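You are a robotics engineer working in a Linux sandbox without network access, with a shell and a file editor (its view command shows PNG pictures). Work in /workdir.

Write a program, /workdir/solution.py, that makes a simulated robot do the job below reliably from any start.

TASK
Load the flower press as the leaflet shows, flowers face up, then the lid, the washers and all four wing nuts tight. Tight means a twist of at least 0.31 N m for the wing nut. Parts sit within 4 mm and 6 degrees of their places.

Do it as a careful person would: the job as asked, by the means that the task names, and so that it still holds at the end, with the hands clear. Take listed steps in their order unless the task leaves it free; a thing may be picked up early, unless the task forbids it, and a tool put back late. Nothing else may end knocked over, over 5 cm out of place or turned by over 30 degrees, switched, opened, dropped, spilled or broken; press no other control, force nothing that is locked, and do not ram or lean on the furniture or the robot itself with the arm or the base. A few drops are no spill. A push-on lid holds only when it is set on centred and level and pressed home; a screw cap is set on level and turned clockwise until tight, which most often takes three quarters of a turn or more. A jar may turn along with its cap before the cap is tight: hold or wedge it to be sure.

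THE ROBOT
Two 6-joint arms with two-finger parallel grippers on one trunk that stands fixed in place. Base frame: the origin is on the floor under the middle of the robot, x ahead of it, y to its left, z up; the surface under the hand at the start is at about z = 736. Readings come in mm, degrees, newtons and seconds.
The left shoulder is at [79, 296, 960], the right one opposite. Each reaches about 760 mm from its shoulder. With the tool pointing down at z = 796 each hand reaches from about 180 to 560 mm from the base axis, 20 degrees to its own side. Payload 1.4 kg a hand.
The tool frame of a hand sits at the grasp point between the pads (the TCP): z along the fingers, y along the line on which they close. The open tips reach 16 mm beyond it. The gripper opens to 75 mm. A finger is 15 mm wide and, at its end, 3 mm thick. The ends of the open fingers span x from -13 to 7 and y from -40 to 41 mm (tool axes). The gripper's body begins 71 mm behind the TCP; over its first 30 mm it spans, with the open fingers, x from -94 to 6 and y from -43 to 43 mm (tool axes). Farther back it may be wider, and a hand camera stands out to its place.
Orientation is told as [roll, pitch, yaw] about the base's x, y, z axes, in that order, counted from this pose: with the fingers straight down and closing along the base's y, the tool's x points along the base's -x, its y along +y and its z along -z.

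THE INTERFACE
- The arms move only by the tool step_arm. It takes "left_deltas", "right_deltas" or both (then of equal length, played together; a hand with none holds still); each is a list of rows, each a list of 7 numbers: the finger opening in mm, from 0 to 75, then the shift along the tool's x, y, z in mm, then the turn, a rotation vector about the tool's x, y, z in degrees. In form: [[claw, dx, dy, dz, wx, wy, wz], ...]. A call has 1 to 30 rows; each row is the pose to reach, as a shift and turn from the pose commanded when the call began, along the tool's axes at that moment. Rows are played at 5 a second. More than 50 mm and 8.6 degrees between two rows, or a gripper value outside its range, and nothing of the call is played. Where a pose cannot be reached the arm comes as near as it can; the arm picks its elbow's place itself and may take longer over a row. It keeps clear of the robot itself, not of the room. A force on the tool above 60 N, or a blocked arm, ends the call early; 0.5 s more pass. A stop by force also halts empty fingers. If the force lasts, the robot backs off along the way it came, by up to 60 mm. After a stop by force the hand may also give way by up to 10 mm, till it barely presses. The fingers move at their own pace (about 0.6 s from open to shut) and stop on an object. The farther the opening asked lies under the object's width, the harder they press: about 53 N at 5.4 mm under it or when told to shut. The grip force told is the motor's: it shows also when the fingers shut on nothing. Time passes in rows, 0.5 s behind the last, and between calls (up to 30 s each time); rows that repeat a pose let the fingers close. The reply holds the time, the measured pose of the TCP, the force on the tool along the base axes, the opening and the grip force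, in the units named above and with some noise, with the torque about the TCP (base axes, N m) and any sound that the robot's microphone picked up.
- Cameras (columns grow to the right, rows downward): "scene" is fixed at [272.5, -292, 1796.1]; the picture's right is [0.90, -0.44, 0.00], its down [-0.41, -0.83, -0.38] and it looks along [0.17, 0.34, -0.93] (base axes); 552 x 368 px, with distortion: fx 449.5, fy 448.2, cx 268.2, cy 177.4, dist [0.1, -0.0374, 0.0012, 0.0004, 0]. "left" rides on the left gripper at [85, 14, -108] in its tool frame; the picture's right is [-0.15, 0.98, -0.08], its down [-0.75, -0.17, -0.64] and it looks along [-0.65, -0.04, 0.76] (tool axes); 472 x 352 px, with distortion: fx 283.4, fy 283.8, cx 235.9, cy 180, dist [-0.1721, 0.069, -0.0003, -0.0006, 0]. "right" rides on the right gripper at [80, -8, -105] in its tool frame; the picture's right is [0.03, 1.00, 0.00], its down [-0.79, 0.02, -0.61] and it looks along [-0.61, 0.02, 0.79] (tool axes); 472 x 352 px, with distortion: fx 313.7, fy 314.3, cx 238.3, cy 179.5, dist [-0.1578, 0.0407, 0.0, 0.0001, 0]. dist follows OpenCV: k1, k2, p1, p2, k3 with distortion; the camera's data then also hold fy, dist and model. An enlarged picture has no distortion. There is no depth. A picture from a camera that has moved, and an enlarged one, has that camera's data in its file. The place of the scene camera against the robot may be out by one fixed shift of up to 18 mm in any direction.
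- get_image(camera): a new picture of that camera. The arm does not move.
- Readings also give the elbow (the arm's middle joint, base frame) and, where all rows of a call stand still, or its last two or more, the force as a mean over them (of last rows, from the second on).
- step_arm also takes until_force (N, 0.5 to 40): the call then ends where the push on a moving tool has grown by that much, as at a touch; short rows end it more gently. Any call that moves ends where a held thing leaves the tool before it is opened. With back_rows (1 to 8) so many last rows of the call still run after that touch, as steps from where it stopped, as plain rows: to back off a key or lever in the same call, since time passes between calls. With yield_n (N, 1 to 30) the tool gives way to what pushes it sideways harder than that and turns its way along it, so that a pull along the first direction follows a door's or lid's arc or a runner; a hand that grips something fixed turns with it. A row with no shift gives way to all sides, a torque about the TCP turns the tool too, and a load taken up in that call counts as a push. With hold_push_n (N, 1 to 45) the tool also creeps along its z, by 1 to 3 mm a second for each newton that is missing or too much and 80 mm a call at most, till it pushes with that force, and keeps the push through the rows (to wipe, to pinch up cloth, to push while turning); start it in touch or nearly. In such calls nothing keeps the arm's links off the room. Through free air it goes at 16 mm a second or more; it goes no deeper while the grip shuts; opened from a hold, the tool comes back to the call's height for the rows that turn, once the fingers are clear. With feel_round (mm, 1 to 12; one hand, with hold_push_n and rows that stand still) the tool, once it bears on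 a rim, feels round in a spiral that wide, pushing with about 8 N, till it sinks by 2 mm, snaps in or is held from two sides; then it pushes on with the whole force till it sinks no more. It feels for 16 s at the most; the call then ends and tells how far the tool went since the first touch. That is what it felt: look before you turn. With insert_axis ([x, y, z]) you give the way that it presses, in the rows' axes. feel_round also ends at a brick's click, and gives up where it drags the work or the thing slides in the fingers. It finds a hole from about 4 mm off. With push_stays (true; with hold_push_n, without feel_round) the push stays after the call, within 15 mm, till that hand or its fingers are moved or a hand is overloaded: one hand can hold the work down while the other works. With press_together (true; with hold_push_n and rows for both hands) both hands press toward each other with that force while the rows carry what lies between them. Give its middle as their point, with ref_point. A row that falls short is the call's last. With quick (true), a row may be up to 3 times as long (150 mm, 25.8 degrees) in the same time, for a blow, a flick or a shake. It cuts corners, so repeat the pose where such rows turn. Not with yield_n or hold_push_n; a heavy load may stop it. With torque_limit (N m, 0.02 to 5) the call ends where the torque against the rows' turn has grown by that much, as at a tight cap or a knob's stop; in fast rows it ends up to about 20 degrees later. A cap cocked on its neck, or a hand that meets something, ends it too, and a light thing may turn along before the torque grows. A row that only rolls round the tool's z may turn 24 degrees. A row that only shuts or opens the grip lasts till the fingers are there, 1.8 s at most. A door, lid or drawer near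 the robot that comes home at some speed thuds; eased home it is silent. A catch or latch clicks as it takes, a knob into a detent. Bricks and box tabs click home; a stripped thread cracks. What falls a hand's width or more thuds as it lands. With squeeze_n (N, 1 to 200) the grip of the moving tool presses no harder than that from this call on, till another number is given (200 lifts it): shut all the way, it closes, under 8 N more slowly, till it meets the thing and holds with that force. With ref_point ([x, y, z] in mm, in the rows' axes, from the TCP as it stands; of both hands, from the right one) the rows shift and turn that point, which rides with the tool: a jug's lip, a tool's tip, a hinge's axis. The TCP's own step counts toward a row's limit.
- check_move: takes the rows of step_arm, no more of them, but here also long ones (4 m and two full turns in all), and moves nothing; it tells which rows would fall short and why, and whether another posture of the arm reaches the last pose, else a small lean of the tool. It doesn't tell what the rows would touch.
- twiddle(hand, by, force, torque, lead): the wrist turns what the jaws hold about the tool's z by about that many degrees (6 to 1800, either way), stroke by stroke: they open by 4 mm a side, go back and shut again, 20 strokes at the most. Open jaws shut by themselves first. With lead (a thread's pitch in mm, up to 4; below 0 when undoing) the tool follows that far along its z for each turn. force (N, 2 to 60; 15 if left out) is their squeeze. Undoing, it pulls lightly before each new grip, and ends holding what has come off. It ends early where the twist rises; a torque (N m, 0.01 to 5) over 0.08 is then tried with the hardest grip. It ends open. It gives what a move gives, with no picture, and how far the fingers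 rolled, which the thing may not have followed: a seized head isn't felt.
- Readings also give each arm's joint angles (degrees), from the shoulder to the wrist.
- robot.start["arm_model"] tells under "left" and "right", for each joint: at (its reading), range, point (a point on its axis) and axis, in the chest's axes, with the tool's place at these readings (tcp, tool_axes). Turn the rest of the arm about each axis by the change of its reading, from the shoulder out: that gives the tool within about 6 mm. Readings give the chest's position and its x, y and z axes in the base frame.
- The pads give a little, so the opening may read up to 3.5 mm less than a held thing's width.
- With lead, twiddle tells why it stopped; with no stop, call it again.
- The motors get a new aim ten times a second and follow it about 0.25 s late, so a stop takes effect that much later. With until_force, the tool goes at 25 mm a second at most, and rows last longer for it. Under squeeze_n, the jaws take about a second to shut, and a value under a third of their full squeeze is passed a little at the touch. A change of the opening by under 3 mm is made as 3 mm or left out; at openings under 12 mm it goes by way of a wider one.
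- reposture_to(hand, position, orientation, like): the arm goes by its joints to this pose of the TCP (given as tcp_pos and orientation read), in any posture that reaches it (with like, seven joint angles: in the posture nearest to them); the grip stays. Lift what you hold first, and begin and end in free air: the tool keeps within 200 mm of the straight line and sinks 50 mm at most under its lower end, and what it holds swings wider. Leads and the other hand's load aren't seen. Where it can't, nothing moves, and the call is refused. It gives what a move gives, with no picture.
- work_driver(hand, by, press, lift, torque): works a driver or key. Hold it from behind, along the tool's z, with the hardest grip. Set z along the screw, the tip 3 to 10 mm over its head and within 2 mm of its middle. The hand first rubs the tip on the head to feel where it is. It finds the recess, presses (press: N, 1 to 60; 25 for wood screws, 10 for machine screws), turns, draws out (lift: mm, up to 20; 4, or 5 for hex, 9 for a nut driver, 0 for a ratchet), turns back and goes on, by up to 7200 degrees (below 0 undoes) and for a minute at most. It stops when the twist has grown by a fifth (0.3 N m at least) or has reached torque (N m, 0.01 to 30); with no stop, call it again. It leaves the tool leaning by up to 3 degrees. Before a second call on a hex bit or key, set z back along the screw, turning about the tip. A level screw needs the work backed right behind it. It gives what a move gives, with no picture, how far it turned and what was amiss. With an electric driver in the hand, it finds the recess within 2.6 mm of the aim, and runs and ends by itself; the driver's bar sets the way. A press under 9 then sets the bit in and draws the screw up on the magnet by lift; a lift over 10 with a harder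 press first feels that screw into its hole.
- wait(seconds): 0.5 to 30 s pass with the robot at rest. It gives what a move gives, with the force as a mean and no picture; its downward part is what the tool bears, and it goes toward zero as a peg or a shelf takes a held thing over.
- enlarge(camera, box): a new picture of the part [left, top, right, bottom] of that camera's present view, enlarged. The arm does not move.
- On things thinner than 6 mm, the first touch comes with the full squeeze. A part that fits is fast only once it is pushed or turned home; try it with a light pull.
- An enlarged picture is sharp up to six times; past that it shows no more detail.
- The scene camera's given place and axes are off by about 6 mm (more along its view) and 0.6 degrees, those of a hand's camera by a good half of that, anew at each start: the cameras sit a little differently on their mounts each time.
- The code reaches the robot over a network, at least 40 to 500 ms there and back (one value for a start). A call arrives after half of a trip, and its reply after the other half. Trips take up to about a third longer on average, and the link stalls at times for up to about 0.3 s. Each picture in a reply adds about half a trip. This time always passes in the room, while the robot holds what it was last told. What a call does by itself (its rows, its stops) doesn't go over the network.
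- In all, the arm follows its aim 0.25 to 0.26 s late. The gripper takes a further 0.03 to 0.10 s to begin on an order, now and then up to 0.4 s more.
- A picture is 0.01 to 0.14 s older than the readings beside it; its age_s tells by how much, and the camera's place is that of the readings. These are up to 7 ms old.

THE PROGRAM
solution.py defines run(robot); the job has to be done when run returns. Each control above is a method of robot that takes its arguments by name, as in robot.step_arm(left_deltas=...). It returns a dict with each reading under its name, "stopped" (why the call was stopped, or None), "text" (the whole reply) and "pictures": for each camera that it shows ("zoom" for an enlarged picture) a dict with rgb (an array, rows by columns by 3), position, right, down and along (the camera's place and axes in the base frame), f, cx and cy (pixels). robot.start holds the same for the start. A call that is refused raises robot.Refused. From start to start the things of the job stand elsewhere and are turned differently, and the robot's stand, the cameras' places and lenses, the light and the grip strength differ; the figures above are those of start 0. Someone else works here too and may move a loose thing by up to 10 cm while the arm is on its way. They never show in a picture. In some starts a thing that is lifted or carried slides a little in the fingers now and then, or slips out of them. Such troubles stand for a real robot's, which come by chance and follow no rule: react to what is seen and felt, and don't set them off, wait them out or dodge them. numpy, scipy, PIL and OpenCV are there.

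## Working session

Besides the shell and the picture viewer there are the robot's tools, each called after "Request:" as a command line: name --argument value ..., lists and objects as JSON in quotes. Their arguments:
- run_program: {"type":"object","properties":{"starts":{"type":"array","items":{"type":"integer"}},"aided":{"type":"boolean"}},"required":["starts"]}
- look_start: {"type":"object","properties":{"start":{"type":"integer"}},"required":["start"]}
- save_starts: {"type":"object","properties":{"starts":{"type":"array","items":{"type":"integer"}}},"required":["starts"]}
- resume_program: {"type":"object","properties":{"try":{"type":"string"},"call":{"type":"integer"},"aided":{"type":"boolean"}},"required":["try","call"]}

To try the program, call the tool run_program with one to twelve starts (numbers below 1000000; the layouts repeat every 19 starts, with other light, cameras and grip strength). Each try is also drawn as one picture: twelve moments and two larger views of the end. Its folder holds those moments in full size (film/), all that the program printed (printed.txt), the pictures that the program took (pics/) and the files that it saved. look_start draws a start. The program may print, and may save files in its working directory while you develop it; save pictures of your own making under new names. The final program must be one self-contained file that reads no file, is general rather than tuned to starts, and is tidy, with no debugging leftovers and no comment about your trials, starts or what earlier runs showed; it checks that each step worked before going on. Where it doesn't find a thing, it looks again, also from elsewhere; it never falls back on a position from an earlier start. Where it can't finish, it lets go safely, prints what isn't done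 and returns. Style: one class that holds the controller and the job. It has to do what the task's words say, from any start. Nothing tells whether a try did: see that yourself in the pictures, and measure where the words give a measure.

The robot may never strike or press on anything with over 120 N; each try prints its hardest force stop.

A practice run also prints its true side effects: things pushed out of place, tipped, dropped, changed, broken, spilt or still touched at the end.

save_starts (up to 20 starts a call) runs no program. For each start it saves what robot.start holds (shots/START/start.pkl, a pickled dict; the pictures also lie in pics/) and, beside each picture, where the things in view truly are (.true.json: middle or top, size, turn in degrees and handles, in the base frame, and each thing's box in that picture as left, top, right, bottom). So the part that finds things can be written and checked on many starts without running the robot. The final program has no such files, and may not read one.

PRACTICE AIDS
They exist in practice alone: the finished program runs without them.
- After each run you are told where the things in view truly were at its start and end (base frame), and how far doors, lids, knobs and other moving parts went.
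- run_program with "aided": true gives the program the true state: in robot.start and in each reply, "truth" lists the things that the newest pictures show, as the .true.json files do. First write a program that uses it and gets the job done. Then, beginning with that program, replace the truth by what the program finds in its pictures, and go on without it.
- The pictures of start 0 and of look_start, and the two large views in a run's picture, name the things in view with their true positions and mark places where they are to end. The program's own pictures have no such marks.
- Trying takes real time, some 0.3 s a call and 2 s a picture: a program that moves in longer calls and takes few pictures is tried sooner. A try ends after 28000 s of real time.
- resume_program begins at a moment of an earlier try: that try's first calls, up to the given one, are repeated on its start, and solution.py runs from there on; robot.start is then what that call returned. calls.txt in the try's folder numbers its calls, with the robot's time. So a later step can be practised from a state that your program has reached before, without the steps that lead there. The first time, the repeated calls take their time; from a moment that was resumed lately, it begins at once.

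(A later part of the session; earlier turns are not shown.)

```bash
cd /workdir && cat src/60_hands.py src/70_arrange.py
```

```text
    # ------------------------------------------------------------------ grasping

    SQUEEZE = {"card": 7, "lid": 50, "washer": 20, "nut": 25, "base": 25, "tray": 50}
    WIDTHS = {"card": (43, 55), "lid": (19, 27), "washer": (13.5, 19), "nut": (1.2, 34), "base": (1.5, 68),
              "tray": (1.5, 7)}
    BARRED = 200.0

    def clearance(self, tool, claw, held=None):
        """How much room the hand has beside it in a pose; its fingertips may just touch the ground."""
        hand = self.hand_at(shifted(tool, 3 * UP), claw)
        points = apply(hand.frame, self.hand_points(claw))
        room = points[:, 2].min() - self.table
        for other in self.others(held):
            near = points[self.outside(other, points) < 25]
            if len(near):
                room = min(room, self.distance(other, near), self.distance(hand, apply(other.frame, self.corners(other))))
        return room

    def strain(self, arm, tool, claw, held=None):
        """A cost for a pose that grows as reach and room get tight, and passes BARRED where they fail."""
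        reach = min(self.solve(arm, shifted(tool, height * UP))[1] for height in (0, 45))
        if reach < 3:
            return 2 * self.BARRED - reach
        room = self.clearance(tool, claw, held)
        return 20 / min(reach, 25) + (10 / min(room, 5) if room > 2 else self.BARRED + 10 - 5 * room)

    def holds(self, thing):
        """Ways to take a thing: the spot under the fingertips, the hand's yaw against the thing's,
        how far ahead of the spot the fingers are, their pitch, roll and opening, and a cost."""
        around = range(0, 360, 15)
        if thing.kind == "tray":
            rim = thing.parts[1].points[:, 0].mean()
            return [((rim, y, 5), yaw, 0, 0, 0, 26, 0) for y in (-70, 0, 70) for yaw in (-90, 90)]
        if thing.kind == "base" and any(part.kind == "lid" for part in self.fitted):
            return [((0, 0, 67), yaw, 0, pitch, 0, 45, pitch / 10) for yaw, pitch in product(around, (0, 20))]
        if thing.kind == "base":
            pairs = product((-52, 52), (0, 180), (0, 15, 30))
            return ([((x, 0, 54), yaw, 0, pitch, 0, 75, pitch / 20) for x, yaw, pitch in pairs]
                    + [((x, y, 58), yaw, 0, 35, 0, 26, 12) for x, y in self.STUDS for yaw in around[::2]])
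        if thing.kind == "card" and thing.frame[2, 3] > self.table + 17:
            return [((0, 0, 1), yaw, -13, 5, 0, 68, 0) for yaw in (0, 180)]
        if thing.kind == "card":
            return [((0, 0, low), yaw, -13, 5, roll, 68, low + abs(roll))
                    for low, yaw, roll in product((-4.5, -2, -0.4), (0, 180), (0, -3, 3)) if low < -1 or not roll]
        if thing.kind == "lid":
            return [((0, 0, 17), yaw, 0, pitch, 0, 50, pitch / 10 + abs(wrap(yaw - 90, 180)) / 60)
                    for yaw, pitch in product(around, range(0, 45, 8))]
        if thing.kind == "washer":
            return [((0, 0, low), yaw, 0, pitch, roll, 32, low + pitch / 5 + abs(roll) / 3)
                    for low, yaw, pitch, roll in product((-4.5, -0.4), around, range(0, 45, 8), (0, -7, 7))
                    if low < -1 or not roll]
        if lean(thing.frame) < 45:
            return [((0, 0, low), yaw, ahead, pitch, 0, 18, low / 3 + pitch / 5)
                    for (low, ahead), yaw, pitch in product(((6.5, 14), (9, 13), (11.5, 12)), (0, 180), (0, 15, 30))]
        to_stand_up = [(90, pitch, (45 - pitch) / 5) for pitch in (27, 36, 45) if lean(thing.frame) - pitch < 77]
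        to_lay_better = [(yaw, pitch, 9 + pitch / 10) for yaw, pitch in product((-90, 90), (0, 20, 35))]
        by_wing_tips = [((0, 0, 13), yaw, 0, pitch, 0, claw, cost + (claw < 45))
                        for (yaw, pitch, cost), claw in product(to_stand_up + to_lay_better, (39, 45))]
        return by_wing_tips + [((0, 0, 9), yaw + half, 0, pitch, 0, 30 + abs(yaw) / 4, 18 + abs(yaw) / 5 + pitch / 10)
                               for yaw, half, pitch in product(range(-60, 61, 20), (0, 180), (0, 20, 35))]

    def grasp_pose(self, thing, spot, yaw, ahead, pitch, roll):
        """The tool's pose for one of a thing's holds; beside a lying nut the fingertips touch the ground."""
        yaw += bearing(thing.frame[:, 0])
        place = apply(thing.frame, np.multiply(spot, thing.scale)) + spin(yaw)[:, 0] * ahead
        lowest = place[2] if lean(thing.frame) < 45 else apply(thing.frame, self.corners(thing))[:, 2].min() - 0.4
        tool = self.aimed(place, yaw, pitch, roll, point=(0.5 + pitch / 18, 0, 10))
        return shifted(tool, UP * (lowest - apply(tool, [(6.5, 0, 16), (-12, 0, 16)])[:, 2].min()))

    def choose_grasp(self, thing, errand):
        """The best hand and grasp for a thing, or None; errand gives the cost of what follows."""
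        best, least = None, self.BARRED
        for *hold, claw, cost in sorted(self.holds(thing), key=lambda hold: hold[-1]):
            tool = self.grasp_pose(thing, *hold)
            cost += 3 * thing.tried.count(hold)
            for arm in self.arms if cost + 2.8 < least else ():
                total = cost + self.strain(arm, tool, claw)
                if total < least:
                    total += errand(arm, thing, inverse(tool) @ thing.frame)
                if total < least:
                    best, least = Record(arm=arm, hold=hold, claw=claw), total
        print('grasp', thing.kind, self.middle(thing), best and (best.arm.name, best.hold, best.claw, '%.1f' % least))  # DEV
        return best

    def seize(self, thing, grasp):
        """Closes a hand on a thing, unless the thing is no longer where it was."""
        def goal(height=0):
            return shifted(self.grasp_pose(thing, *grasp.hold), height * UP)

        def seen(reach):
            view = self.close_up(arm, thing, 10)
            slant = norm(unit(self.middle(thing) - view.frame[:3, 3])[:2])
            return self.best_fit(thing, self.nearby(thing), [view], [2, 2, 1.5 * slant ** 5, 0, 0, 3], reach) > 0.5

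        arm, expected = grasp.arm, thing.frame
        self.travel(arm, goal(35), grasp.claw)
        self.anchor(arm)
        there = seen(8) if thing.kind == "tray" else self.spot(thing, [self.close_up(arm, thing)])
        if not there or self.apart(thing, expected, thing.frame) > 12 or thing.frame[:, 0] @ expected[:, 0] < 0:
            return False
        self.move(arm, goal(22), goal(1), step=5)
        for attempt in range(4):
            if not seen(4):
                break
            self.settle(arm, goal(), within=0.7, angle=1.0, tries=4)
            print('   settled', gap(goal(), self.hand(arm)), arm.q)  # DEV
            if attempt and norm(gap(goal(), self.hand(arm))[:3]) < attempt + 0.3:
                return self.close_on(arm, thing)
        self.move(arm, shifted(self.hand(arm), 35 * UP))
        return False

    def close_on(self, arm, thing):
        """Shuts a hand and notes how the thing has come to sit in it; tells whether it met the thing."""
        for rows in (4, 1, 1, 1):
            if self.opening(arm) - self.grip(arm, 0, rows, squeeze_n=self.SQUEEZE[thing.kind]) < 0.5:
                break
        middle, starts, tilt = self.middle(thing), self.nearby(thing), 5 * (thing.kind == "nut")
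        if tilt:
            starts = [pose(spin(yaw), middle) @ shifted(thing.frame, -middle) for yaw in (0, -15, 15, -30, 30)]
        spread = [2, 2, 0.1 + tilt / 10, tilt, tilt, 3 + tilt]
        self.best_fit(thing, starts, [self.close_up(arm, thing, 10)], spread, 4, enough=0.85)
        thing.taken_at, thing.width = self.hand(arm), self.opening(arm)
        thing.grip = thing.first_grip = inverse(thing.taken_at) @ thing.frame
        print('  seized', self.opening(arm), gap(self.hand(arm), self.grasp_pose(thing, *thing.tried[-1])))  # DEV
        least, most = self.WIDTHS[thing.kind]
        if least <= thing.width <= most:
            return True
        self.let_go(arm)
        return False

    def pick_up(self, thing, errand):
        """Lifts a thing; returns the arm that holds it, or None once the thing has been looked for anew."""
        grasp = self.choose_grasp(thing, errand)
        thing.tried.append(grasp and grasp.hold)
        if grasp and self.seize(thing, grasp):
            arm = grasp.arm
            arm.held, arm.load = thing, np.r_[UP * (thing.kind == "lid"), 0, 0, 0]
            if self.move(arm, shifted(self.hand(arm), 25 * UP), step=5) and self.see_held(arm):
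                return arm
            if self.opening(arm) > 1.2:
                self.move(arm, shifted(thing.taken_at, 2 * UP), step=5)
            self.let_go(arm)
        if self.find_again(thing, 30) and thing.kind in ("nut", "washer"):
            stubborn = len(thing.tried) % 3 == 0 and self.underside(thing) < self.table + 8
            if stubborn or thing.tried[-2:] == [None, None]:
                self.draw_clear(thing)
                self.find_again(thing, 30)
        return None

    def draw_clear(self, thing):
        """Draws a small thing that no grasp fits into the open, with the fingertips on top of it."""
        place, last, choices = self.middle(thing), thing.frame, [(self.BARRED, None, None, None)]
        for way in (40 * spin(angle)[:, 0] for angle in range(0, 360, 20)):
            lane = place + 5 * UP * (thing.kind == "washer") + np.outer((0.3, 0.6, 1, 1.3), way)
            thing.frame = shifted(last, way)
            if min(self.distance(other, lane) for other in self.others(thing)) > 4:
                stuck = self.choose_grasp(thing, lambda *_: 0) is None
                for arm, yaw, pitch in product(self.arms, range(0, 360, 30), (0, 25, 50)):
                    tool = self.aimed(place + 3 * UP, yaw, pitch, point=(min(pitch, 6), 0, 16))
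                    cost = sum(self.strain(arm, shifted(tool, shift), 6, thing) for shift in (0, way))
                    choices.append((cost + 40 * stuck + pitch / 5 + way[0] / 10, arm, shifted(tool, -7 * UP), way))
        _, arm, tool, way = min(choices, key=lambda choice: choice[0])
        thing.frame = last
        print('draw', '%.1f' % _, way, tool is not None and (bearing(-tool[:, 0]), lean(tool)))  # DEV
        if arm and self.travel(arm, shifted(tool, 30 * UP), 6):
            self.move(arm, tool, shifted(tool, way), shifted(tool, way + 30 * UP), step=4)
            thing.frame = shifted(last, 0.6 * way)

    def still_holds(self, arm):
        """Whether the fingers are as far apart as when they closed on what they hold."""
        return abs(self.opening(arm) - arm.held.width) < 0.5 + 0.3 * min(arm.held.width, 10)

    def see_held(self, arm, views=None):
        """Measures how a thing sits in the fingers; tells whether it is still there, about as it was taken."""
        thing, tool = arm.held, self.hand(arm)
        thing.frame = tool @ thing.grip
        if not self.still_holds(arm):
            return False
        views = views or [self.close_up(arm, thing, 12)]
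        starts = [tool @ nudged(thing.grip, np.array([x, 0, 0, 0, pitch, 0]))
                  for pitch, x in product((0, -10, 10), (0, -2.5, 2.5, -5, 5))]
        support = self.best_fit(thing, starts, views, (2.5, 1, 2.5, 1.5, 3, 2), 4, tool)
        print('   held %.2f %d' % (support, self.tries), gap(inverse(tool) @ thing.frame, thing.grip), self.opening(arm))  # DEV
        if support > 0.55:
            thing.grip = inverse(tool) @ thing.frame
        return support > 0.55 and norm(gap(thing.grip, thing.first_grip)[3:5]) < 25

    def let_go(self, arm):
        """Opens a hand a little and draws it up."""
        if arm.held:
            arm.held.frame = self.hand(arm) @ arm.held.grip
        self.grip(arm, min(75, max(self.opening(arm) + 12, 18)))
        arm.held, arm.load = None, np.zeros(6)
        self.move(arm, shifted(self.hand(arm), 35 * UP), step=8)

    def fetch(self, kind, face, errand):
        """Gets a loose thing of a kind into a hand, wherever it has got to; returns that arm."""
        searches = 0
        for _ in range(30):
            choice = [thing for thing in self.loose(kind) if thing.face == face]
            if all(len(thing.tried) >= self.DOUBTFUL + 2 * searches for thing in choice):
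                searches += 1
                if searches > 3:
                    break
                self.take_stock([kind], [(500,), (250, 420, 590), (300, 470)][searches - 1])
                continue
            thing = min(choice, key=lambda thing: thing.frame[0, 3] + 3 * lean(thing.frame) + 150 * len(thing.tried))
            if lean(thing.frame) > 45:
                self.set_aside(thing)
                continue
            arm = self.pick_up(thing, errand)
            if arm:
                return arm
        raise RuntimeError(f"no {face or kind} could be {'picked up' if choice else 'found'}")

    def set_aside(self, nut, reserved=()):
        """Puts a nut on a free spot near the robot, as nearly upright as the hand can turn it."""
        arm = self.pick_up(nut, lambda arm, *_: 5 * (arm is self.left))
        if arm:
            nut.tried = []
            self.put_down(arm, self.berth(arm, nut, reserved))

    def berth(self, arm, nut, reserved):
        """The tool's pose for setting a nut down; should it stay on its side, the next grasp can stand it up."""
        def placed(tilt, yaw=0, spot=np.zeros(3)):
            return self.resting(nut, spin(yaw) @ rot([tilt, 0, 0]), spot) @ inverse(nut.grip)

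        def drop(tilt):
            return max(0.0, -apply(placed(tilt), self.hand_points(44))[:, 2].min())

        def awkward(tilt):
            pitch, roll = placed(tilt)[2, :2]
            return max(0, pitch - 0.56, -pitch - 0.72, abs(roll) - 0.2, drop(tilt) / 40 - 0.1)

        tilt = min((0, 10, 20, 28, 35, 41, 96, 118), key=awkward)
        spots = np.array(list(product(range(220, 420, 20), range(-380, 400, 20), [self.table + drop(tilt) + 0.5])))
        room = np.min([self.outside(other, spots) for other in (*self.others(nut), *reserved)], axis=0)
        stretch = np.abs(norm((spots - arm.shoulder)[:, :2]) - 290)
        merit = np.minimum(room, 55) - (stretch / 35) ** 2 - 25 * (spots[:, 1] > -130)
        choices = []
        for rank, spot in enumerate(spots[np.argsort(-merit)[:40:2]]):
            for yaw in range(0, 360, 15):
                cost = rank / 5 + self.strain(arm, placed(tilt, yaw, spot), 44, nut)
                if tilt > 30 and cost < self.BARRED:
                    cost += min(self.strain(arm, self.aimed(spot + 15 * UP, yaw + 90, 45), 45, nut), 50)
                choices.append((cost, placed(tilt, yaw, spot)))
            if min(cost for cost, _ in choices) < rank + 8:
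                break
        print('  berth', tilt, '%.1f' % drop(tilt), rank, *[(c, t[:3, 3], bearing(-t[:, 0])) for c, t in [min(choices, key=lambda pair: pair[0])]])  # DEV
        return min(choices, key=lambda pair: pair[0])[1]

    def put_down(self, arm, tool):
        """Lets go of the held thing with the hand in a pose, and looks where it has come to rest."""
        thing = arm.held
        if self.travel(arm, shifted(tool, 15 * UP)) and self.move(arm, tool, step=4):
            self.settle(arm, tool, within=(3, 3, 0.8), angle=2, tries=2)
        self.let_go(arm)
        self.find_again(thing, 25, arm)
    # ------------------------------------------------------------------ bringing the work within reach

    def footprint(self, thing, frame):
        half = np.abs(self.corners(thing)).max(0)
        steps = np.linspace(-1, 1, 13)
        return apply(frame, np.array([*product(steps, (-1, 1), [0]), *product((-1, 1), steps, [0])]) * half)

    def route(self, thing, goal):
        """Poses by which a thing slides to a goal, as clear of the other large things as may be."""
        fixed = [other for other in self.others(thing) if other.kind in ("tray", "base", "lid", "card")
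                 and self.outside(thing, self.middle(other)) > 0]
        whole, routes = gap(goal, thing.frame), []
        for share, aside, turn in product((0.3, 0.6, 0.9), range(-90, 91, 15), (0, 0.3, 0.7)):
            via = nudged(thing.frame, whole * np.repeat([share, turn], 3) + [0, aside, 0, 0, 0, 0])
            poses = [nudged(start, gap(end, start) * k / 8)
                     for start, end in ((thing.frame, via), (via, goal)) for k in range(1, 9)]
            prints = np.array([self.footprint(thing, frame) for frame in poses])
            room = np.min([np.full(16, 25)] + [self.outside(other, prints).min(1) for other in fixed], axis=0)
            routes.append((np.exp(-room / 6).sum() + abs(aside) / 100, poses))
        return min(routes, key=lambda pair: pair[0])[1]

    def drag(self, thing, goal):
        """Clears the way, then slides a thing toward a goal for as far as one grasp allows."""
        def reached(arm, grip):
            return [*(self.solve(arm, frame @ inverse(grip))[1] > 3 for frame in route), False].index(False)

        def in_way(nut):
            room = [self.outside(ghost, self.middle(nut)) for ghost in (thing, *swept[1:])]
            cramped = room[-1] < 45 + lean(nut.frame) / 2 and None not in nut.tried
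            return room[0] > 0 and (min(room[1:]) < 32 or cramped)

        route = self.route(thing, goal)
        swept = [Record(parts=thing.parts, scale=thing.scale, frame=frame) for frame in route]
        for _ in range(10):
            for nut in sorted(filter(in_way, self.loose("nut")), key=lambda nut: len(nut.tried))[:1]:
                self.set_aside(nut, swept)
        grasp = self.choose_grasp(thing, lambda arm, _, grip: len(route) - reached(arm, grip))
        thing.tried.append(grasp and grasp.hold)
        if grasp and self.seize(thing, grasp):
            arm = grasp.arm
            steps = route[:max(1, reached(arm, thing.grip))]
            level = [shifted(frame, UP * (thing.frame - frame)[2, 3]) for frame in steps]
            tools = [frame @ inverse(thing.grip) for frame in level]
            self.move(arm, *tools, step=8)
            for _ in range(3):
                short = gap(tools[-1], self.hand(arm))[:2]
                print('  dragged', gap(tools[-1], self.hand(arm)))  # DEV
                if norm(short) > 8 and self.opening(arm) > thing.width / 2:
                    arm.load[:2] += np.clip(0.15 * short, -5, 5)
                    self.move(arm, tools[-1], step=8)
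            arm.load = np.zeros(6)
            self.relocate(thing, self.hand(arm) @ thing.grip)
            self.let_go(arm)
            thing.tried = []

    def relocate(self, thing, frame):
        """Notes that a thing has slid to a new pose, with all that lies on it."""
        frame = pose(spin(bearing(frame[:, 0])), np.r_[frame[:2, 3], thing.frame[2, 3]])
        for other in self.others(thing):
            if other.kind not in ("tray", "base") and self.outside(thing, self.middle(other)) < 0:
                other.frame = frame @ inverse(thing.frame) @ other.frame
        thing.frame = frame

    def room_at(self, site):
        """How far the press would stand from the tray of parts and from a loose lid."""
        fixed = [thing for thing in self.things if thing.kind in ("tray", "lid") and thing is not self.card_tray]
        return min(self.outside(thing, self.footprint(self.press, site)).min() for thing in fixed)

    def loading_site(self):
        """A pose of the press in which both hands can set parts on it."""
        choices = []
        for x, y, yaw in product(range(310, 350, 5), range(-60, 130, 10), (45, 55, 62)):
            site = pose(spin(yaw), [x, y, self.table])
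            cost = 2 * abs(x - 340) + abs(y + 10) + 2 * abs(yaw - 55)
            choices.append((cost + 8 * max(22 - self.room_at(site), 0), site))
        return min(choices, key=lambda pair: pair[0])[1]

    def turning_site(self):
        """A pose of the press in which each hand can turn two nuts while the other one braces."""
        shoulders = np.where(self.STUDS[:, :1] > 0, self.left.shoulder[:2], self.right.shoulder[:2])
        choices = []
        for x, y, yaw in product(range(330, 375, 5), range(-40, 90, 10), range(100, 120, 5)):
            site, studs = pose(spin(yaw), [x, y, self.table]), self.STUDS @ spin(yaw)[:2, :2].T + [x, y]
            faults = [297 - studs[:, 0].min(), norm(studs - shoulders).max() - 460, y - 7 * (yaw - 98)]
            cost = abs(x - 355) + abs(y) / 2 + 2 * abs(yaw - 115) + 20 * np.maximum(faults, 0).sum()
            choices.append((cost + 4 * max(12 - self.room_at(site), 0), site))
        return min(choices, key=lambda pair: pair[0])[1]

    def tray_berth(self, tray, site):
        """The nearest pose of the card tray in which all cards are in reach and the press has room."""
        cards = np.array([card.frame[:3, 3] for card in self.loose("card") if self.outside(tray, card.frame[:3, 3]) < 0]
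                         + [tray.frame[:3, 3]])
        choices = []
        for x, y in product(range(-260, 1, 10), range(-150, 200, 10)):
            frame = shifted(tray.frame, [x, y, 0])
            edge = self.footprint(tray, frame)
            faults = [norm((cards + [x, y, 0] - self.left.shoulder)[:, :2]).max() - 490,
                      125 - norm(edge - site[:3, 3]).min(), 190 - edge[:, 0].min(), frame[1, 3] - 410]
            choices.append((np.hypot(x, y) + 20 * np.maximum(faults, 0).sum(), frame))
        return min(choices, key=lambda pair: pair[0])[1]

    def shift_tray(self, tray, goal):
        for _ in range(4):
            if norm(self.footprint(tray, goal) - self.footprint(tray, tray.frame)).max() < 25:
                return
            self.drag(tray, goal)
            self.take_stock([], [tray.frame[0, 3] - 30], [self.left])
        raise RuntimeError("the card tray could not be slid to its place")

    def shift_press(self, site, placed):
        """Slides the press toward a site, with either end first, until it is placed well enough."""
        for _ in range(7):
            if placed():
                return
            self.drag(self.press, site @ pose(spin(180 * (site[:, 0] @ self.press.frame[:, 0] < 0))))
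            self.find_press()
        raise RuntimeError("the press could not be slid within reach")

    def find_press(self):
        """Finds the press again, with a hand that is free."""
        arm = self.nearer_arm(self.press.frame[:3, 3])
        arm = self.other(arm) if arm.held else arm
        if not any(self.inspect(arm, self.press, half) for half in (40, 130, 200)):
            raise RuntimeError("the press is no longer to be found")

    def measure_press(self):
        """Gets the kit's size and the press's height from pictures all around."""
        views = []
        for arm in self.arms:
            for yaw, slant in ((90, 0), (0, 30), (45, 42), (135, 18)):
                self.peer(arm, self.middle(self.press), 230, yaw, slant)
                views.append(self.close_up(arm, self.press))
        for reach in (5, 2):
            support = self.fit(self.press, views, [2, 2, 1.5, 0, 0, 2, 0.02], reach)
        print('measure', support, self.scale, self.press.scale, self.press.frame[:3, 3] - self.table * UP)  # DEV
        if support < 0.7:
            self.press.scale, self.press.frame[2, 3] = self.scale, self.table
            self.find_press()
        self.rescale(self.press.scale)
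        return support >= 0.7
```

```bash
cd /workdir && cat src/80_load.py src/85_screw.py
```

```text
    # ------------------------------------------------------------------ loading the press

    PROBES = [(0, 0), (0, 0), (1.2, 0), (-1.2, 0), (0, 1), (0, -1), (2.4, 0), (-2.4, 0)]

    def seats(self, kind, place, face):
        """The poses on the press in which a part may end; all flowers point the same way."""
        yaws = range(0, 360, 180 if kind in ("card", "lid") else 15)
        flowers = [part for part in self.fitted if part.face not in (None, "spacer")]
        if flowers and face not in (None, "spacer"):
            yaws = [bearing(flowers[0].seat[:, 0])]
        return [pose(spin(yaw), np.multiply(place, self.scale)) for yaw in yaws]

    def install(self, kind, place, face=None):
        """Fetches a part and sets it on the press, until it is seen to sit there."""
        def best_seat(arm, thing, grip):
            claw = {"card": 60, "lid": 36, "washer": 28, "nut": 18}[kind]
            tools = [shifted(self.press.frame @ seat @ inverse(grip), 7 * UP) for seat in seats]
            costs = [self.strain(arm, tool, claw, thing) for tool in tools]
            return min(costs), seats[np.argmin(costs)]

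        seats = self.seats(kind, place, face)
        for _ in range(6):
            arm = self.fetch(kind, face, lambda *how: best_seat(*how)[0])
            part = arm.held
            part.seat = best_seat(arm, part, part.grip)[1]
            if self.lower_onto_studs(arm, part):
                self.let_go(arm)
            elif self.opening(arm) > 1.5:
                self.put_down(arm, part.taken_at)
                continue
            else:
                self.let_go(arm)
            last = part.frame
            arrived = norm(gap(last, self.press.frame @ part.seat)[:2]) < 15
            if arrived and any(self.sits(arm, part, yaw) for yaw in (None, 0, 90)):
                self.forget(part)
                self.fitted.append(part)
                if kind == "lid":
                    on_top = [solid(apply(part.seat, piece.points * self.scale) / self.scale) for piece in part.parts]
                    self.press.parts = on_top + self.press.parts
                self.mark(face or kind)  # DEV
                return
            part.frame = last
            self.find_again(part, 50, arm)
        raise RuntimeError(f"the {face or kind} could not be set on the press")

    def lower_onto_studs(self, arm, part):
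        """Threads the held part past the tips of the studs and dowels; tells whether it got to its seat."""
        release = part.seat[2, 3] + {"card": 4.5, "washer": 5.5}.get(part.kind, 0.0)
        gates = np.multiply([self.STUD_TOP] + [self.DOWEL_TOP] * (part.kind == "card"), self.scale)
        if not self.approach(arm, part, gates[0]):
            return False
        self.move(arm, self.over_seat(part, gates[0] + 10), step=5)
        for gate in gates:
            if not any(self.pass_gate(arm, part, gate, max(gate - 9, release), probe) for probe in self.PROBES):
                return False
        if release < gates[-1] - 10:
            self.bring(arm, part, release, 1.2)
        return True

    def approach(self, arm, part, height):
        """Carries the held part to where the press shows past it; tells whether both are seen there."""
        for _ in range(4):
            before = self.press.frame
            self.travel(arm, self.lookout(arm, part, height))
            self.anchor(arm)
            part.frame = self.hand(arm) @ part.grip
            if not self.still_holds(arm):
                return False
            if not self.see_press(self.look(arm)):
                self.find_press()
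            elif norm(gap(self.press.frame, before)) < 6:
                self.press.sighted = self.press.frame
                return self.see_both(arm, part, height)
        return False

    def line_up(self, arm, part, gate, aside):
        """Brings the held part just above tips of a height; returns how far off it stays, or None if it is lost."""
        off, damping = np.zeros(6), 0.0
        for _ in range(5):
            if not self.still_holds(arm):
                return None
            self.bring(arm, part, gate + 2, 0.4, aside - damping * np.r_[off[:2], 0])
            if not self.see_both(arm, part, gate):
                return None
            before, off = off, gap(self.over_seat(part, gate + 2, aside) @ part.grip, part.frame)
            damping = 0.4 * (off[:2] @ before[:2] < 0)
            print('   off', off)  # DEV
            if norm(off[:2]) + abs(off[5]) * (part.kind in ("card", "lid")) < (0.9 if part.kind == "card" else 0.6):
                break
        return np.r_[off[:2], 0]

    def pass_gate(self, arm, part, gate, below, probe):
        """Lines the held part up over tips of a height and lowers it; tells whether it went past them."""
        aside = spin(bearing(self.hand(arm)[:, 0])) @ np.r_[probe, 0]
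        off = self.line_up(arm, part, gate, aside)
        if off is None:
            return False
        aside -= off / 2
        self.bring(arm, part, max(gate - 1.5, below), 0.55, aside)
        self.bring(arm, part, below, 1.5, aside)
        if part.kind == "lid" and (self.hand(arm) - self.over_seat(part, below))[2, 3] > 5:
            spiral = [aside + spin(45 * k)[:, 0] * (1 + k / 10) for k in range(25)]
            self.move(arm, *(self.over_seat(part, below, shift) for shift in spiral + [aside]))
            print('   stirred', gap(self.over_seat(part, below), self.hand(arm)))  # DEV
        if not self.see_both(arm, part, gate):
            return False
        corners = apply(inverse(self.press.frame) @ part.frame, part.parts[0].points * [1, 1, 0] * part.scale)
        height = corners[:, 2].max() if part.kind == "card" else corners[:, 2].mean()
        centred = norm(corners.mean(0)[:2] - part.seat[:2, 3]) < 2
        print('  gate %.1f %.1f' % (height - gate, below - gate), gap(inverse(self.press.frame) @ part.frame, part.seat), self.ft(arm), self.n)  # DEV
        if height < gate - 4 or (centred and height < below + 2.5):
            return True
        self.bring(arm, part, gate + 4, 2, aside)
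        return False

    def over_seat(self, part, height, aside=(0, 0, 0)):
        """The tool's pose that has the held part at a height above the press's foot."""
        frame = shifted(self.press.frame @ part.seat, aside + UP * (height - part.seat[2, 3]))
        return frame @ inverse(part.grip)

    def bring(self, arm, part, height, within, aside=(0, 0, 0)):
        goal = self.over_seat(part, height, aside)
        if norm(gap(goal, self.hand(arm))[:3]) > 5:
            self.move(arm, goal, step=2.5)
        angle = within * np.array([1.5, 1.5, 0.8]) if part.kind in ("card", "lid") else 2.5
        self.settle(arm, goal, part.grip[:3, 3], (within, within, max(within, 0.8)), angle, int(1.7 / within ** 2) + 1)
        print('   bring %.1f' % height, gap(goal @ part.grip, self.hand(arm) @ part.grip), self.n)  # DEV

    def lookout(self, arm, part, height):
        """A pose near the one over the seat from which the camera sees the studs past the held part."""
        studs = self.STUDS * self.scale if part.kind in ("card", "lid") else [part.seat[:2, 3]]
        marks = apply(self.press.frame, [(x + dx, y + dy, z * self.scale) for (x, y), dx, dy, z
                                         in product(studs, (-3, 3), (-3, 3), (60, 68, 75))])
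        lens, choices = self.lenses[arm.name], []
        for x, y, z in product(*[(0, -12, 12, -40, 40, -60, 60)] * 2, (10, 22)) if part.kind != "card" else [(0, 0, 10)]:
            tool = self.over_seat(part, height + z, self.press.frame[:3, :3] @ [x, y, 0])
            view = Record(rgb=lens["rgb"], f=lens["f"], centre=np.array([lens["cx"], lens["cy"]]),
                          frame=tool @ arm.mount, tool=tool, opening=self.opening(arm))
            part.frame = tool @ part.grip
            seen = self.in_sight(view, marks) & ~self.hides(part, view.frame[:3, 3], marks, 1)
            choices.append((seen.mean() - norm([x, y, z]) / 200 - (self.solve(arm, tool)[1] < 3), tool))
        return max(choices, key=lambda pair: pair[0])[1]

    def see_both(self, arm, part, height):
        """Measures the held part and the press in the same pictures; tells whether the part is still held."""
        large = part.kind in ("card", "lid")
        part.frame, target = self.hand(arm) @ part.grip, self.over_seat(part, height - 6) @ part.grip
        views = [self.look(arm, np.vstack([self.around(apply(frame, (x, 0, 0)), 40 if large else 20)
                                           for frame in (part.frame, target)])) for x in ((-55, 55) if large else (0,))]
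        if not self.see_held(arm, views):
            return False
        if part.kind == "lid":
            self.press.frame = self.press.sighted
            self.fit(self.press, views + [self.look(arm)], [0.7, 0.7, 0.2, 0, 0, 0.3], 2.5)
        elif not self.see_press(self.look(arm)):
            return False
        elif large:
            self.fit(self.press, views, [1, 1, 0.3, 0, 0, 0.7], 2)
        else:
            stud = self.make_thing("stud", self.press.frame @ pose(None, part.seat[:3, 3] * [1, 1, 0]))
            support = self.fit(stud, views, [0.6, 0.6, 0, 0, 0, 0], 2)
            print('   stud %.2f' % support, apply(inverse(self.press.frame), stud.frame[:3, 3])[:2] - part.seat[:2, 3], self.press.frame[2, 3] - self.table)  # DEV
            if support > 0.5:
                part.seat = pose(part.seat, [*apply(inverse(self.press.frame), stud.frame[:3, 3])[:2], part.seat[2, 3]])
        return True

    def see_press(self, view):
        """Follows the press in a wide picture; tells whether it is still about where it was."""
        last = self.press.frame
        if self.fit(self.press, [view], [3, 3, 1, 0, 0, 2], 6) > 0.72:
            self.press.frame[2, 3] = np.clip(self.press.frame[2, 3], self.table - 2, self.table + 2)
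            return True
        self.press.frame = last
        return self.spot(self.press, [view])

    def sits(self, arm, part, yaw):
        """Whether a part that was let go lies on its seat, seen from where the hand is or with it at a yaw."""
        part.frame = self.press.frame @ part.seat
        if yaw is None:
            self.move(arm, self.raised(arm, self.hand(arm)))
        else:
            self.peer(arm, self.middle(part), 240, yaw, 24)
        if not self.see_press(self.look(arm)):
            self.find_press()
        part.frame = seat = self.press.frame @ part.seat
        if part.kind == "nut":
            return self.see_nut(arm, part)
        view = self.close_up(arm, part, 12)
        support = self.fit(part, [view], [1.5, 1.5, 0.5, 1, 2, 2], 4)
        there = support > 0.66 and self.looks_right(part, view)
        print('   support %.2f' % support)  # DEV
        off = gap(part.frame, seat)
        print('  sits', there, off)  # DEV
        return there and norm(off[:3]) < 3.5 and lean(part.frame) < (9 if part.kind == "washer" else 3)
    # ------------------------------------------------------------------ turning the nuts

    STARTED, SNUG = 65.0, 60.3  # height of a nut when set on its stud, and just short of its washer
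    WEIGHT = 13.0  # N with which the turning hand holds the press down
    TIGHT = 0.62  # N m: the least twist to be read at the end, since the reading includes the wrist's friction

    def see_nut(self, arm, nut):
        """Measures a nut's turn, and its height against the stud's tip; tells whether it is on the stud."""
        nut.frame = self.press.frame @ nut.seat
        view, found = self.close_up(arm, nut, 6), []
        for yaw in sorted(range(-90, 90, 15), key=abs):
            nut.frame = self.press.frame @ nut.seat @ pose(spin(yaw))
            found.append((self.fit(nut, [view], [1, 1, 0, 0, 0, 6], 3), nut.frame))
            if found[-1][0] > 0.82:
                break
        support, nut.frame = max(found, key=lambda pair: pair[0])
        if support < 0.68 or not self.looks_right(nut, view):
            print('   no nut %.2f' % support)  # DEV
            return False
        seen, stud = nut.frame, self.make_thing("stud", self.press.frame @ pose(None, nut.seat[:3, 3] * [1, 1, 0]))
        nut.seat = pose(inverse(self.press.frame) @ seen, np.minimum(nut.seat[:3, 3], self.STARTED * self.scale))
        nut.frame = self.press.frame @ nut.seat
        if self.fit(stud, [view], [0.7, 0.7, 0, 0, 0, 0], 1.5) < 0.5:
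            print('   no tip')  # DEV
            return False
        ray = seen[:3, 3] + 9 * UP - view.frame[:3, 3]
        nut.frame = shifted(seen, ray * ((stud.frame - seen)[:2, 3] @ ray[:2]) / (ray[:2] @ ray[:2]))
        seat = inverse(self.press.frame) @ nut.frame
        print('   nut %.2f' % support, seat[:3, 3] / self.scale, '%.1f' % bearing(seat[:, 0]), 'press', self.press.frame[:3, 3], '%.1f' % bearing(self.press.frame[:, 0]), self.n)  # DEV
        if norm(self.STUDS * self.scale - seat[:2, 3]).min() > 3:
            return False
        nut.seat = seat
        return True

    def astride(self, nut, yaw, height=0):
        """The tool's pose with a finger on either side of a nut's hub."""
        return self.aimed(apply(self.press.frame, nut.seat[:3, 3]) + height * UP, yaw, point=(0, 0, 18.5))

    def sweep(self, arm, nut):
        """The yaws from which and to which a hand can turn a nut."""
        def limit(step):
            yaws = bearing(self.press.frame[:3, 3] - arm.shoulder) + step * np.arange(60)
            return next((yaw for yaw in yaws if self.solve(arm, self.astride(nut, yaw + step))[1] < 6), yaws[0])

        return limit(3), limit(-3)

    def wind(self, arm, start, goal, pace):
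        """Link angles along a straight move in which the hand turns the way that its wrist allows."""
        facing = bearing(goal[:3, 3] - arm.shoulder)
        turn = wrap(bearing(-start[:, 0]) - facing) - wrap(bearing(-goal[:, 0]) - facing)
        back = np.r_[(start - goal)[:3, 3], 0, 0, turn]
        shares = np.linspace(1, 0, int(np.abs(back).max() / pace) + 2)[1:]
        return [self.solve(arm, nudged(goal, back * share))[0] for share in shares]

    def bracing(self, arm):
        """The tool's pose with shut fingers beside the end of the press, which then cannot turn along with a nut."""
        frame = self.press.frame @ pose(spin(90 - 90 * arm.side * np.sign(self.press.frame[1, 0])))
        place = apply(frame, np.array([58, -48, 56]) * self.scale - [0, 4.5, 0])
        slant = np.clip(wrap((83 if arm is self.left else -58) - bearing(frame[:, 0])), -45, -3)
        return self.aimed(place, bearing(frame[:, 0]) + slant, -50, point=(7, 0, 16))

    def yielding(self, arm):
        """The way in which a hand's end of the press goes when the press turns along with a nut."""
        return -self.press.frame[:3, 1] * arm.side * np.sign(self.press.frame[1, 0])

    def brace(self, arm):
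        goal = self.bracing(arm)
        if norm(gap(goal, self.hand(arm))[:3]) > 15:
            self.travel(arm, shifted(goal, 12 * self.yielding(arm)), 0)
        if norm(gap(goal, self.hand(arm))[:3]) > 3:
            self.move(arm, goal, step=3)

    def arm_for(self, nut):
        return self.left if nut.seat[0, 3] * self.press.frame[1, 0] > 0 else self.right

    def can_turn(self, nut, braced):
        """Whether the press stands so that a nut can be given half a turn, if need be against the other hand."""
        arm, other = self.arm_for(nut), self.other(self.arm_for(nut))
        crosswise = abs(wrap(bearing(self.press.frame[:, 0]) - 100, 180)) < 23
        if braced and not (crosswise and self.solve(other, self.bracing(other))[1] > 3):
            return False
        return np.subtract(*self.sweep(arm, nut)) > 192

    def hover(self, nut, braced):
        """Winds an open hand back above a nut and looks; returns the arm and the yaws of its next stroke,
        or None if no nut is there."""
        for _ in range(6):
            if not self.can_turn(nut, braced):
                self.shift_press(self.turning_site(), lambda: self.can_turn(nut, braced))
            arm = self.arm_for(nut)
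            if braced:
                self.brace(self.other(arm))
            elif not self.other(arm).parked:
                self.park(self.other(arm))
            most, last = self.sweep(arm, nut)
            wings = most + 15 - (most + 15 - bearing((self.press.frame @ nut.seat)[:, 0])) % 180
            here, above = self.hand(arm), self.astride(nut, min(wings, most), 20)
            if norm(gap(above, here)[:2]) < 75 and lean(here) > 170:
                lifted = shifted(here, UP * (above - here)[2, 3])
                self.drive(arm, self.line(arm, here, lifted, 10) + self.wind(arm, lifted, above, 20), 42)
            else:
                self.cross(arm, above, 42)
                self.anchor(arm)
            if not (self.see_press(self.look(arm)) and self.see_nut(arm, nut)):
                self.find_press()
                continue
            wings += wrap(bearing(nut.frame[:, 0]) - wings, 180)
            if wings < most + 18 and norm(gap(self.astride(nut, min(wings, most), 20), above)) < 12:
                return arm, min(wings, most), last
        self.fitted = [part for part in self.fitted if part is not nut]
        return None

    def take_hub(self, arm, nut, yaw):
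        """Grips a nut across its hub; tells whether the fingers are as far apart as the hub is wide."""
        self.move(arm, self.astride(nut, yaw, 17), self.astride(nut, yaw), step=6)
        self.settle(arm, self.astride(nut, yaw), (0, 0, 14), within=1.0, angle=2, tries=3)
        self.grip(arm, 0, squeeze_n=200)
        print('  hub', self.opening(arm), '%.0f' % yaw, self.n)  # DEV
        return 11 < self.opening(arm) / self.scale < 15.5

    def turn_to(self, arm, nut, yaw, pace):
        """Turns the gripped nut until the hand is at a yaw; returns the twist that is felt then."""
        self.drive(arm, self.wind(arm, self.hand(arm), self.astride(nut, yaw), pace))
        nut.seat = pose(spin(yaw - bearing(self.press.frame[:, 0])), nut.seat[:3, 3])
        print('   turned %.0f' % yaw, gap(self.astride(nut, yaw), self.hand(arm)), self.opening(arm), self.ft(arm), self.hand(self.other(arm))[:2, 3])  # DEV
        return self.now[arm.name + "_ft_torque"][2]

    def bear(self, arm, weight, twist=0.0):
        """Lets the hand on a nut hold the press down, and take up a twist together with the hand that braces."""
        push, rows = self.yielding(self.other(arm)) * twist / 0.12, {}
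        arm.load, self.other(arm).load = np.r_[push - weight * UP, -twist * UP], np.r_[-push, 0, 0, 0]
        for each in self.arms:
            aim = self.chain(each, np.clip(each.q + self.friction(each, each.q)[1], *(each.range + [0.3, -0.3]).T))[0]
            tools = [nudged(each.aim, gap(aim, each.aim) * share) for share in (0.35, 0.7, 1)]
            rows[each.name + "_deltas"] = [self.row(each, each.claw, tool) for tool in tools]
            each.aim = aim
        self.play(quick=True, **rows)

    def run_down(self, nut):
        """Screws a nut down until it is about to meet its washer."""
        for _ in range(30):
            stroke, twist = self.hover(nut, braced=False), 0.0
            if not stroke or nut.seat[2, 3] < self.SNUG * self.scale:
                return
            arm, first, last = stroke
            if self.take_hub(arm, nut, first):
                self.bear(arm, self.WEIGHT)
                twist = self.turn_to(arm, nut, last, 13)
                self.bear(arm, 0)
            self.grip(arm, 42, 2)
            if twist > 0.22:
                return
        raise RuntimeError("a wing nut does not go down its stud")

    def tighten(self, nut):
        """Turns a nut on in ever shorter steps, until its twist has risen steeply by more than counts as tight."""
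        peak, enough = 0.0, self.TIGHT
        for _ in range(16):
            stroke, twist = self.hover(nut, braced=True), peak
            if not stroke:
                return
            arm, yaw, last = stroke
            if self.take_hub(arm, nut, yaw):
                while yaw > last and peak <= enough:
                    if not arm.load.any() or peak - 0.2 > -arm.load[5]:
                        self.bear(arm, self.WEIGHT, max(peak - 0.12, 0))
                    step = np.clip(70 * (self.TIGHT - peak), 6, 45)
                    yaw = max(last, yaw - step)
                    before, twist = twist, self.turn_to(arm, nut, yaw, 7)
                    self.tell(arm, nut)  # DEV
                    peak = max(peak, twist)
                    if twist < min(before + step / 250, 0.45):
                        enough = max(enough, twist + 0.35)
                self.bear(arm, 0)
            self.grip(arm, 42, 2)
            if peak > enough:
                nut.tight, peak = nut.seat[2, 3] < (self.SNUG + 0.7) * self.scale, 0.0
                if nut.tight:
                    return
        raise RuntimeError("a wing nut does not get tight")
```

```bash
cd /workdir && cat src/90_job.py dev/harness.py build.py solution.py
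```

```text
    # ------------------------------------------------------------------ the job

    def get_to_know(self):
        self.faces = self.read_leaflet()
        kinds = ["lid", "card", "base", "nut"]
        for rows in ((490,), (330, 560)):
            if len(self.loose("tray")) < 2 or any(map(self.lacks, kinds)):
                self.take_stock(kinds, rows)
        if not self.loose("base") or len(self.loose("tray")) < 2:
            raise RuntimeError("the press and its two trays were not found")
        self.press = self.loose("base")[0]
        self.parts_tray, *_, self.card_tray = sorted(self.loose("tray"), key=lambda tray: tray.frame[1, 3])
        self.tray_home = self.card_tray.frame

    def arrange(self):
        def placed():
            off = gap(site, self.press.frame)
            return norm(off[:2]) < 25 and abs(wrap(off[5], 180)) < 10

        site = self.loading_site()
        print('site', site[:2, 3], bearing(site[:, 0]))  # DEV
        self.shift_tray(self.card_tray, self.tray_berth(self.card_tray, site))
        for _ in range(3):
            self.shift_press(site, placed)
            if self.measure_press():
                return
        raise RuntimeError("the press could not be measured")

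    def load_cards(self):
        for number, face in enumerate(self.faces):
            if number >= len(self.on_press("card")):
                self.install("card", (0, 0, self.BOARD + number * self.CARD), face)
        self.shift_tray(self.card_tray, self.tray_home)

    def on_press(self, kind):
        return [part for part in self.fitted if part.kind == kind]

    def fill_studs(self, kind, height):
        """Sets a part of a kind on each stud that has none."""
        for stud in self.STUDS:
            if all(norm(part.seat[:2, 3] - stud) > 20 for part in self.on_press(kind)):
                self.install(kind, (*stud, height))

    def close_press(self):
        stack = self.BOARD + len(self.faces) * self.CARD
        if not self.on_press("lid"):  # DEV
          self.install("lid", (0, 0, stack))  # DEV
        # FINAL self.install("lid", (0, 0, stack))
        self.fill_studs("washer", stack + self.LID)

    def slack_nuts(self, axis):
        """The nuts on the press that are not yet tight, the farthest along an axis first."""
        nuts = [nut for nut in self.on_press("nut") if not nut.tight]
        return sorted(nuts, key=lambda nut: -(self.press.frame @ nut.seat)[axis, 3])

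    def fasten(self):
        """Sets the nuts on, runs them all down and then tightens them."""
        for _ in range(3):
            self.fill_studs("nut", self.STARTED)
            for nut in self.slack_nuts(0):
                self.run_down(nut)
                self.mark("run_down")  # DEV
            for nut in self.slack_nuts(1):
                self.tighten(nut)
                self.mark("tighten")  # DEV
            if sum(nut.tight for nut in self.on_press("nut")) == len(self.STUDS):
                return
        raise RuntimeError("a wing nut does not stay on its stud")

    def withdraw(self):
        """Sets down what is still held and takes both hands clear."""
        for arm in sorted(self.arms, key=lambda arm: (arm.held is not None, -lean(self.hand(arm)))):
            if arm.held:
                self.put_down(arm, arm.held.taken_at)
            elif arm.claw == 0 and self.opening(arm) > 1.2:
                self.let_go(arm)
            self.park(arm)

    def do_job(self):
        steps = [(self.calibrate, "measuring the arms"), (self.get_to_know, "finding the parts"),
                 (self.arrange, "bringing the work within reach"), (self.load_cards, "stacking the cards"),
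                 (self.close_press, "putting on the lid and the washers"), (self.fasten, "tightening the wing nuts")]
        try:
            while steps:
                steps[0][0]()
                steps.pop(0)
            print("The press is loaded and its four wing nuts are tight.")
        except (RuntimeError, ValueError, self.robot.Refused) as trouble:
            print(f"Stopped because {trouble}. Not done: {', '.join(name for _, name in steps)}.")
        with suppress(self.robot.Refused):
            self.withdraw()


def run(robot):
    FlowerPress(robot).do_job()
import sys,pickle,os,time,glob,traceback
from fp import *
np.set_printoptions(precision=2,suppress=True,linewidth=200)
T0=time.time()
class Dev(FlowerPress):
    budget=600; marked=0; between=1100
    def __init__(s,robot,resume=None):
        global T0; T0=time.time()
        if resume:
            s.__dict__.update(pickle.load(open('/workdir/runs/'+resume,'rb'))); s.robot=robot
            if 'left_tcp_pos' in robot.start: s.now=robot.start
            for a in s.arms: a.load=np.zeros(6)+a.load*(np.ndim(a.load)>0)
        else:
            super().__init__(robot); s.n=0; s.truth0=robot.start.get('truth'); s.key='%.0f_%.0f_%.0f'%tuple(s.scene_pose[:3,3])
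        s.vfile=open('views.pkl','ab')
    def call(s,control,**kw):
        if time.time()-T0>Dev.budget or (Dev.budget<1e9 and time.time()-max(T0,Dev.marked)>Dev.between) or (Dev.budget<1e9 and os.path.exists('/workdir/STOP')): Dev.budget=1e9; raise KeyError('dev budget')
        s.n+=1
        r=super().call(control,**kw)
        if r.get('truth'): s.truth=r['truth']
        if control not in('enlarge','get_image'):
            odd=[l for l in r['text'].split('\n') if not l.startswith(('stops so far','time_s','left_','right_','chest','left joints','right joints'))]
            if odd: print('  [%d %s]'%(s.n,control),odd)
        return r
    def look(s,*a,**k):
        v=super().look(*a,**k); v.n=s.n; v.truth=getattr(s,'truth',None)
        d=dict(v.__dict__); d.pop('rgb'); pickle.dump(d,s.vfile); s.vfile.flush(); return v
    def mark(s,name):
        s.call('wait',seconds=0.5); Dev.marked=time.time()
        pickle.dump({k:v for k,v in s.__dict__.items() if k not in('robot','vfile')},open(f'ck_{s.n}.pkl','wb')); print('CK',name,s.n,'t=%.0f real=%.0f'%(s.now['time_s'],time.time()-T0))
    def calibrate(s):
        f=f'/workdir/cache/{s.key}.pkl'
        if os.path.exists(f):
            d=pickle.load(open(f,'rb')); s.table=d['table']; s.table_tone=d['tone']
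            for a in s.arms: a.offset,a.foot,a.mount=d[a.name]; s.anchor(a); s.park(a)
        else:
            super().calibrate()
            d=dict(table=s.table,tone=s.table_tone,**{a.name:(a.offset,a.foot,a.mount) for a in s.arms})
            pickle.dump(d,open(s.key+'.cal','wb'))
            try: pickle.dump(d,open(f,'wb'))
            except OSError: pass
    def job(s,first=0,last=6):
        try:
            for f in [s.calibrate,s.get_to_know,s.arrange,s.load_cards,s.close_press,s.fasten][first:last]: f(); s.mark('STEP '+f.__name__)
            s.withdraw(); print('SUCCESS')
        except Exception: traceback.print_exc(file=sys.stdout); s.mark('fail')
    def see(s):
        s.call('get_image',camera='scene'); T=list(s.truth)
        for c in('left','right'):
            s.call('get_image',camera=c); T+=[t for t in s.truth if not any(t['name']==u['name'] and norm(np.array(t['centre'])-u['centre'])<3 for u in T)]
        s.truth=T
    def tp(s,name,near=None):
        s.see(); t=s.true(name,near,True)[0]; print('   T',t['name'],t['centre'],t['yaw'],t['tilt']); return np.array(t['centre']),t['yaw']
    def tell(s,arm,nut):
        if not s.truth0: return
        s.look(arm); p=apply(s.press.frame,nut.seat[:3,3])
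        print('      T',[(t['centre'],t['yaw']) for t in s.true('lid',None,True)[:1]+s.true('nut',p,True)[:1]],arm.load[5])
    def ft(s,a): return np.r_[s.now.get(a.name+'_mean force',s.now[a.name+'_force']),s.now[a.name+'_ft_torque']]
    def true(s,name,near=None,fresh=False):
        T=[t for t in (s.truth if fresh else s.truth0) if name in t['name'] and ('tray' in name or 'tray' not in t['name'])]
        if near is not None: T.sort(key=lambda t:norm(np.array(t['centre'][:2])-near[:2]))
        return T
def views(run):
    out={}; f=open(f'/workdir/runs/{run}/views.pkl','rb'); pics=sorted(glob.glob(f'/workdir/runs/{run}/pics/*zoom.png'),key=lambda p:int(os.path.basename(p).split('_')[0]))
    while True:
        try: d=pickle.load(f)
        except EOFError:
            for v,p in zip(list(out.values())[::-1],pics[::-1]): v.file=p
            return out
        out[d['n']]=LazyView(run=run,**d)
class LazyView(Record):
    def __getattr__(s,k):
        if k!='rgb': raise AttributeError(k)
        s.rgb=cv2.imread(s.file)[...,::-1].copy(); return s.rgb
def offline(run,ck=None):
    f=f'/workdir/runs/{run}/ck_{ck}.pkl' if ck else min(glob.glob(f'/workdir/runs/{run}/ck_*.pkl'),key=lambda f:int(f.split('_')[-1][:-4]))
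    s=Dev.__new__(Dev); s.__dict__.update(pickle.load(open(f,'rb')))
    for a in s.arms: a.load=np.zeros(6)
    upgrade(s); return s
def upgrade(s):
    if not hasattr(s,'parts_tray'): s.parts_tray=min(s.loose('tray'),key=lambda t:t.frame[1,3],default=None)
def grid(v,frame,half,pitch,step):
    "picture on the xy plane of frame; rows x, columns y, grid lines every step"
    n=[int(2*h/pitch) for h in half]
    im=np.ascontiguousarray(FlowerPress.rectify(v,frame@pose(None,[-half[0],-half[1],0]),n,pitch)[...,::-1]); o=im.copy()
    for a in np.arange(-(max(half)//step),max(half)//step+1)*step:
        r,c=int(round((a+half[0])/pitch)),int(round((a+half[1])/pitch))
        cv2.line(o,(0,r),(n[1],r),(255,255,0)); cv2.line(o,(c,0),(c,n[0]),(255,255,0))
        for i in(im,o): cv2.putText(i,'%g'%a,(0,r),0,0.35,(0,0,255)); cv2.putText(i,'%g'%a,(c,10),0,0.35,(0,0,255))
    return cv2.addWeighted(im,.7,o,.3,0)
def overlay(s,v,things,z=1):
    im=cv2.resize(np.ascontiguousarray(v.rgb[...,::-1]),None,fx=z,fy=z)
    for t in things:
        for p in s.project(v,s.outline(t,v)[0]): cv2.circle(im,tuple((((p+.5)*z-.5)*16).astype(int)),8,(0,255,0),-1,cv2.LINE_AA,4)
    return im
def label(im,t):
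    cv2.putText(im,t,(2,12),0,.45,(0,0,255)); return im
def from_truth(s,t):
    n=t['name']; kind='base' if 'base' in n else 'lid' if 'lid' in n else 'washer' if 'washer' in n else 'nut' if 'nut' in n else 'card'
    return s.make_thing(kind,pose(spin(t['yaw']),np.array(t['centre'])-UP*t['size'][2]/2),n.split()[0] if kind=='card' else None)
import glob,sys,re
parts=[open(f).read().rstrip('\n')+'\n' for f in sorted(glob.glob('/workdir/src/*.py'))]
text='\n'.join(parts)
open('/workdir/dev/fp.py','w').write(text)
final=''.join(l.replace('# FINAL ','') for l in text.splitlines(True) if not l.rstrip().endswith('# DEV'))
compile(final,'final','exec'); open('/workdir/dev/final.py','w').write(final)
if len(sys.argv)>1: open('/workdir/solution.py','w').write(final)
import sys; sys.path.insert(0,'/workdir/dev')
from harness import *
def run(robot):
    sys.stdout=open('log.txt','w',buffering=1); Dev.budget=8000; Dev(robot).job()
```

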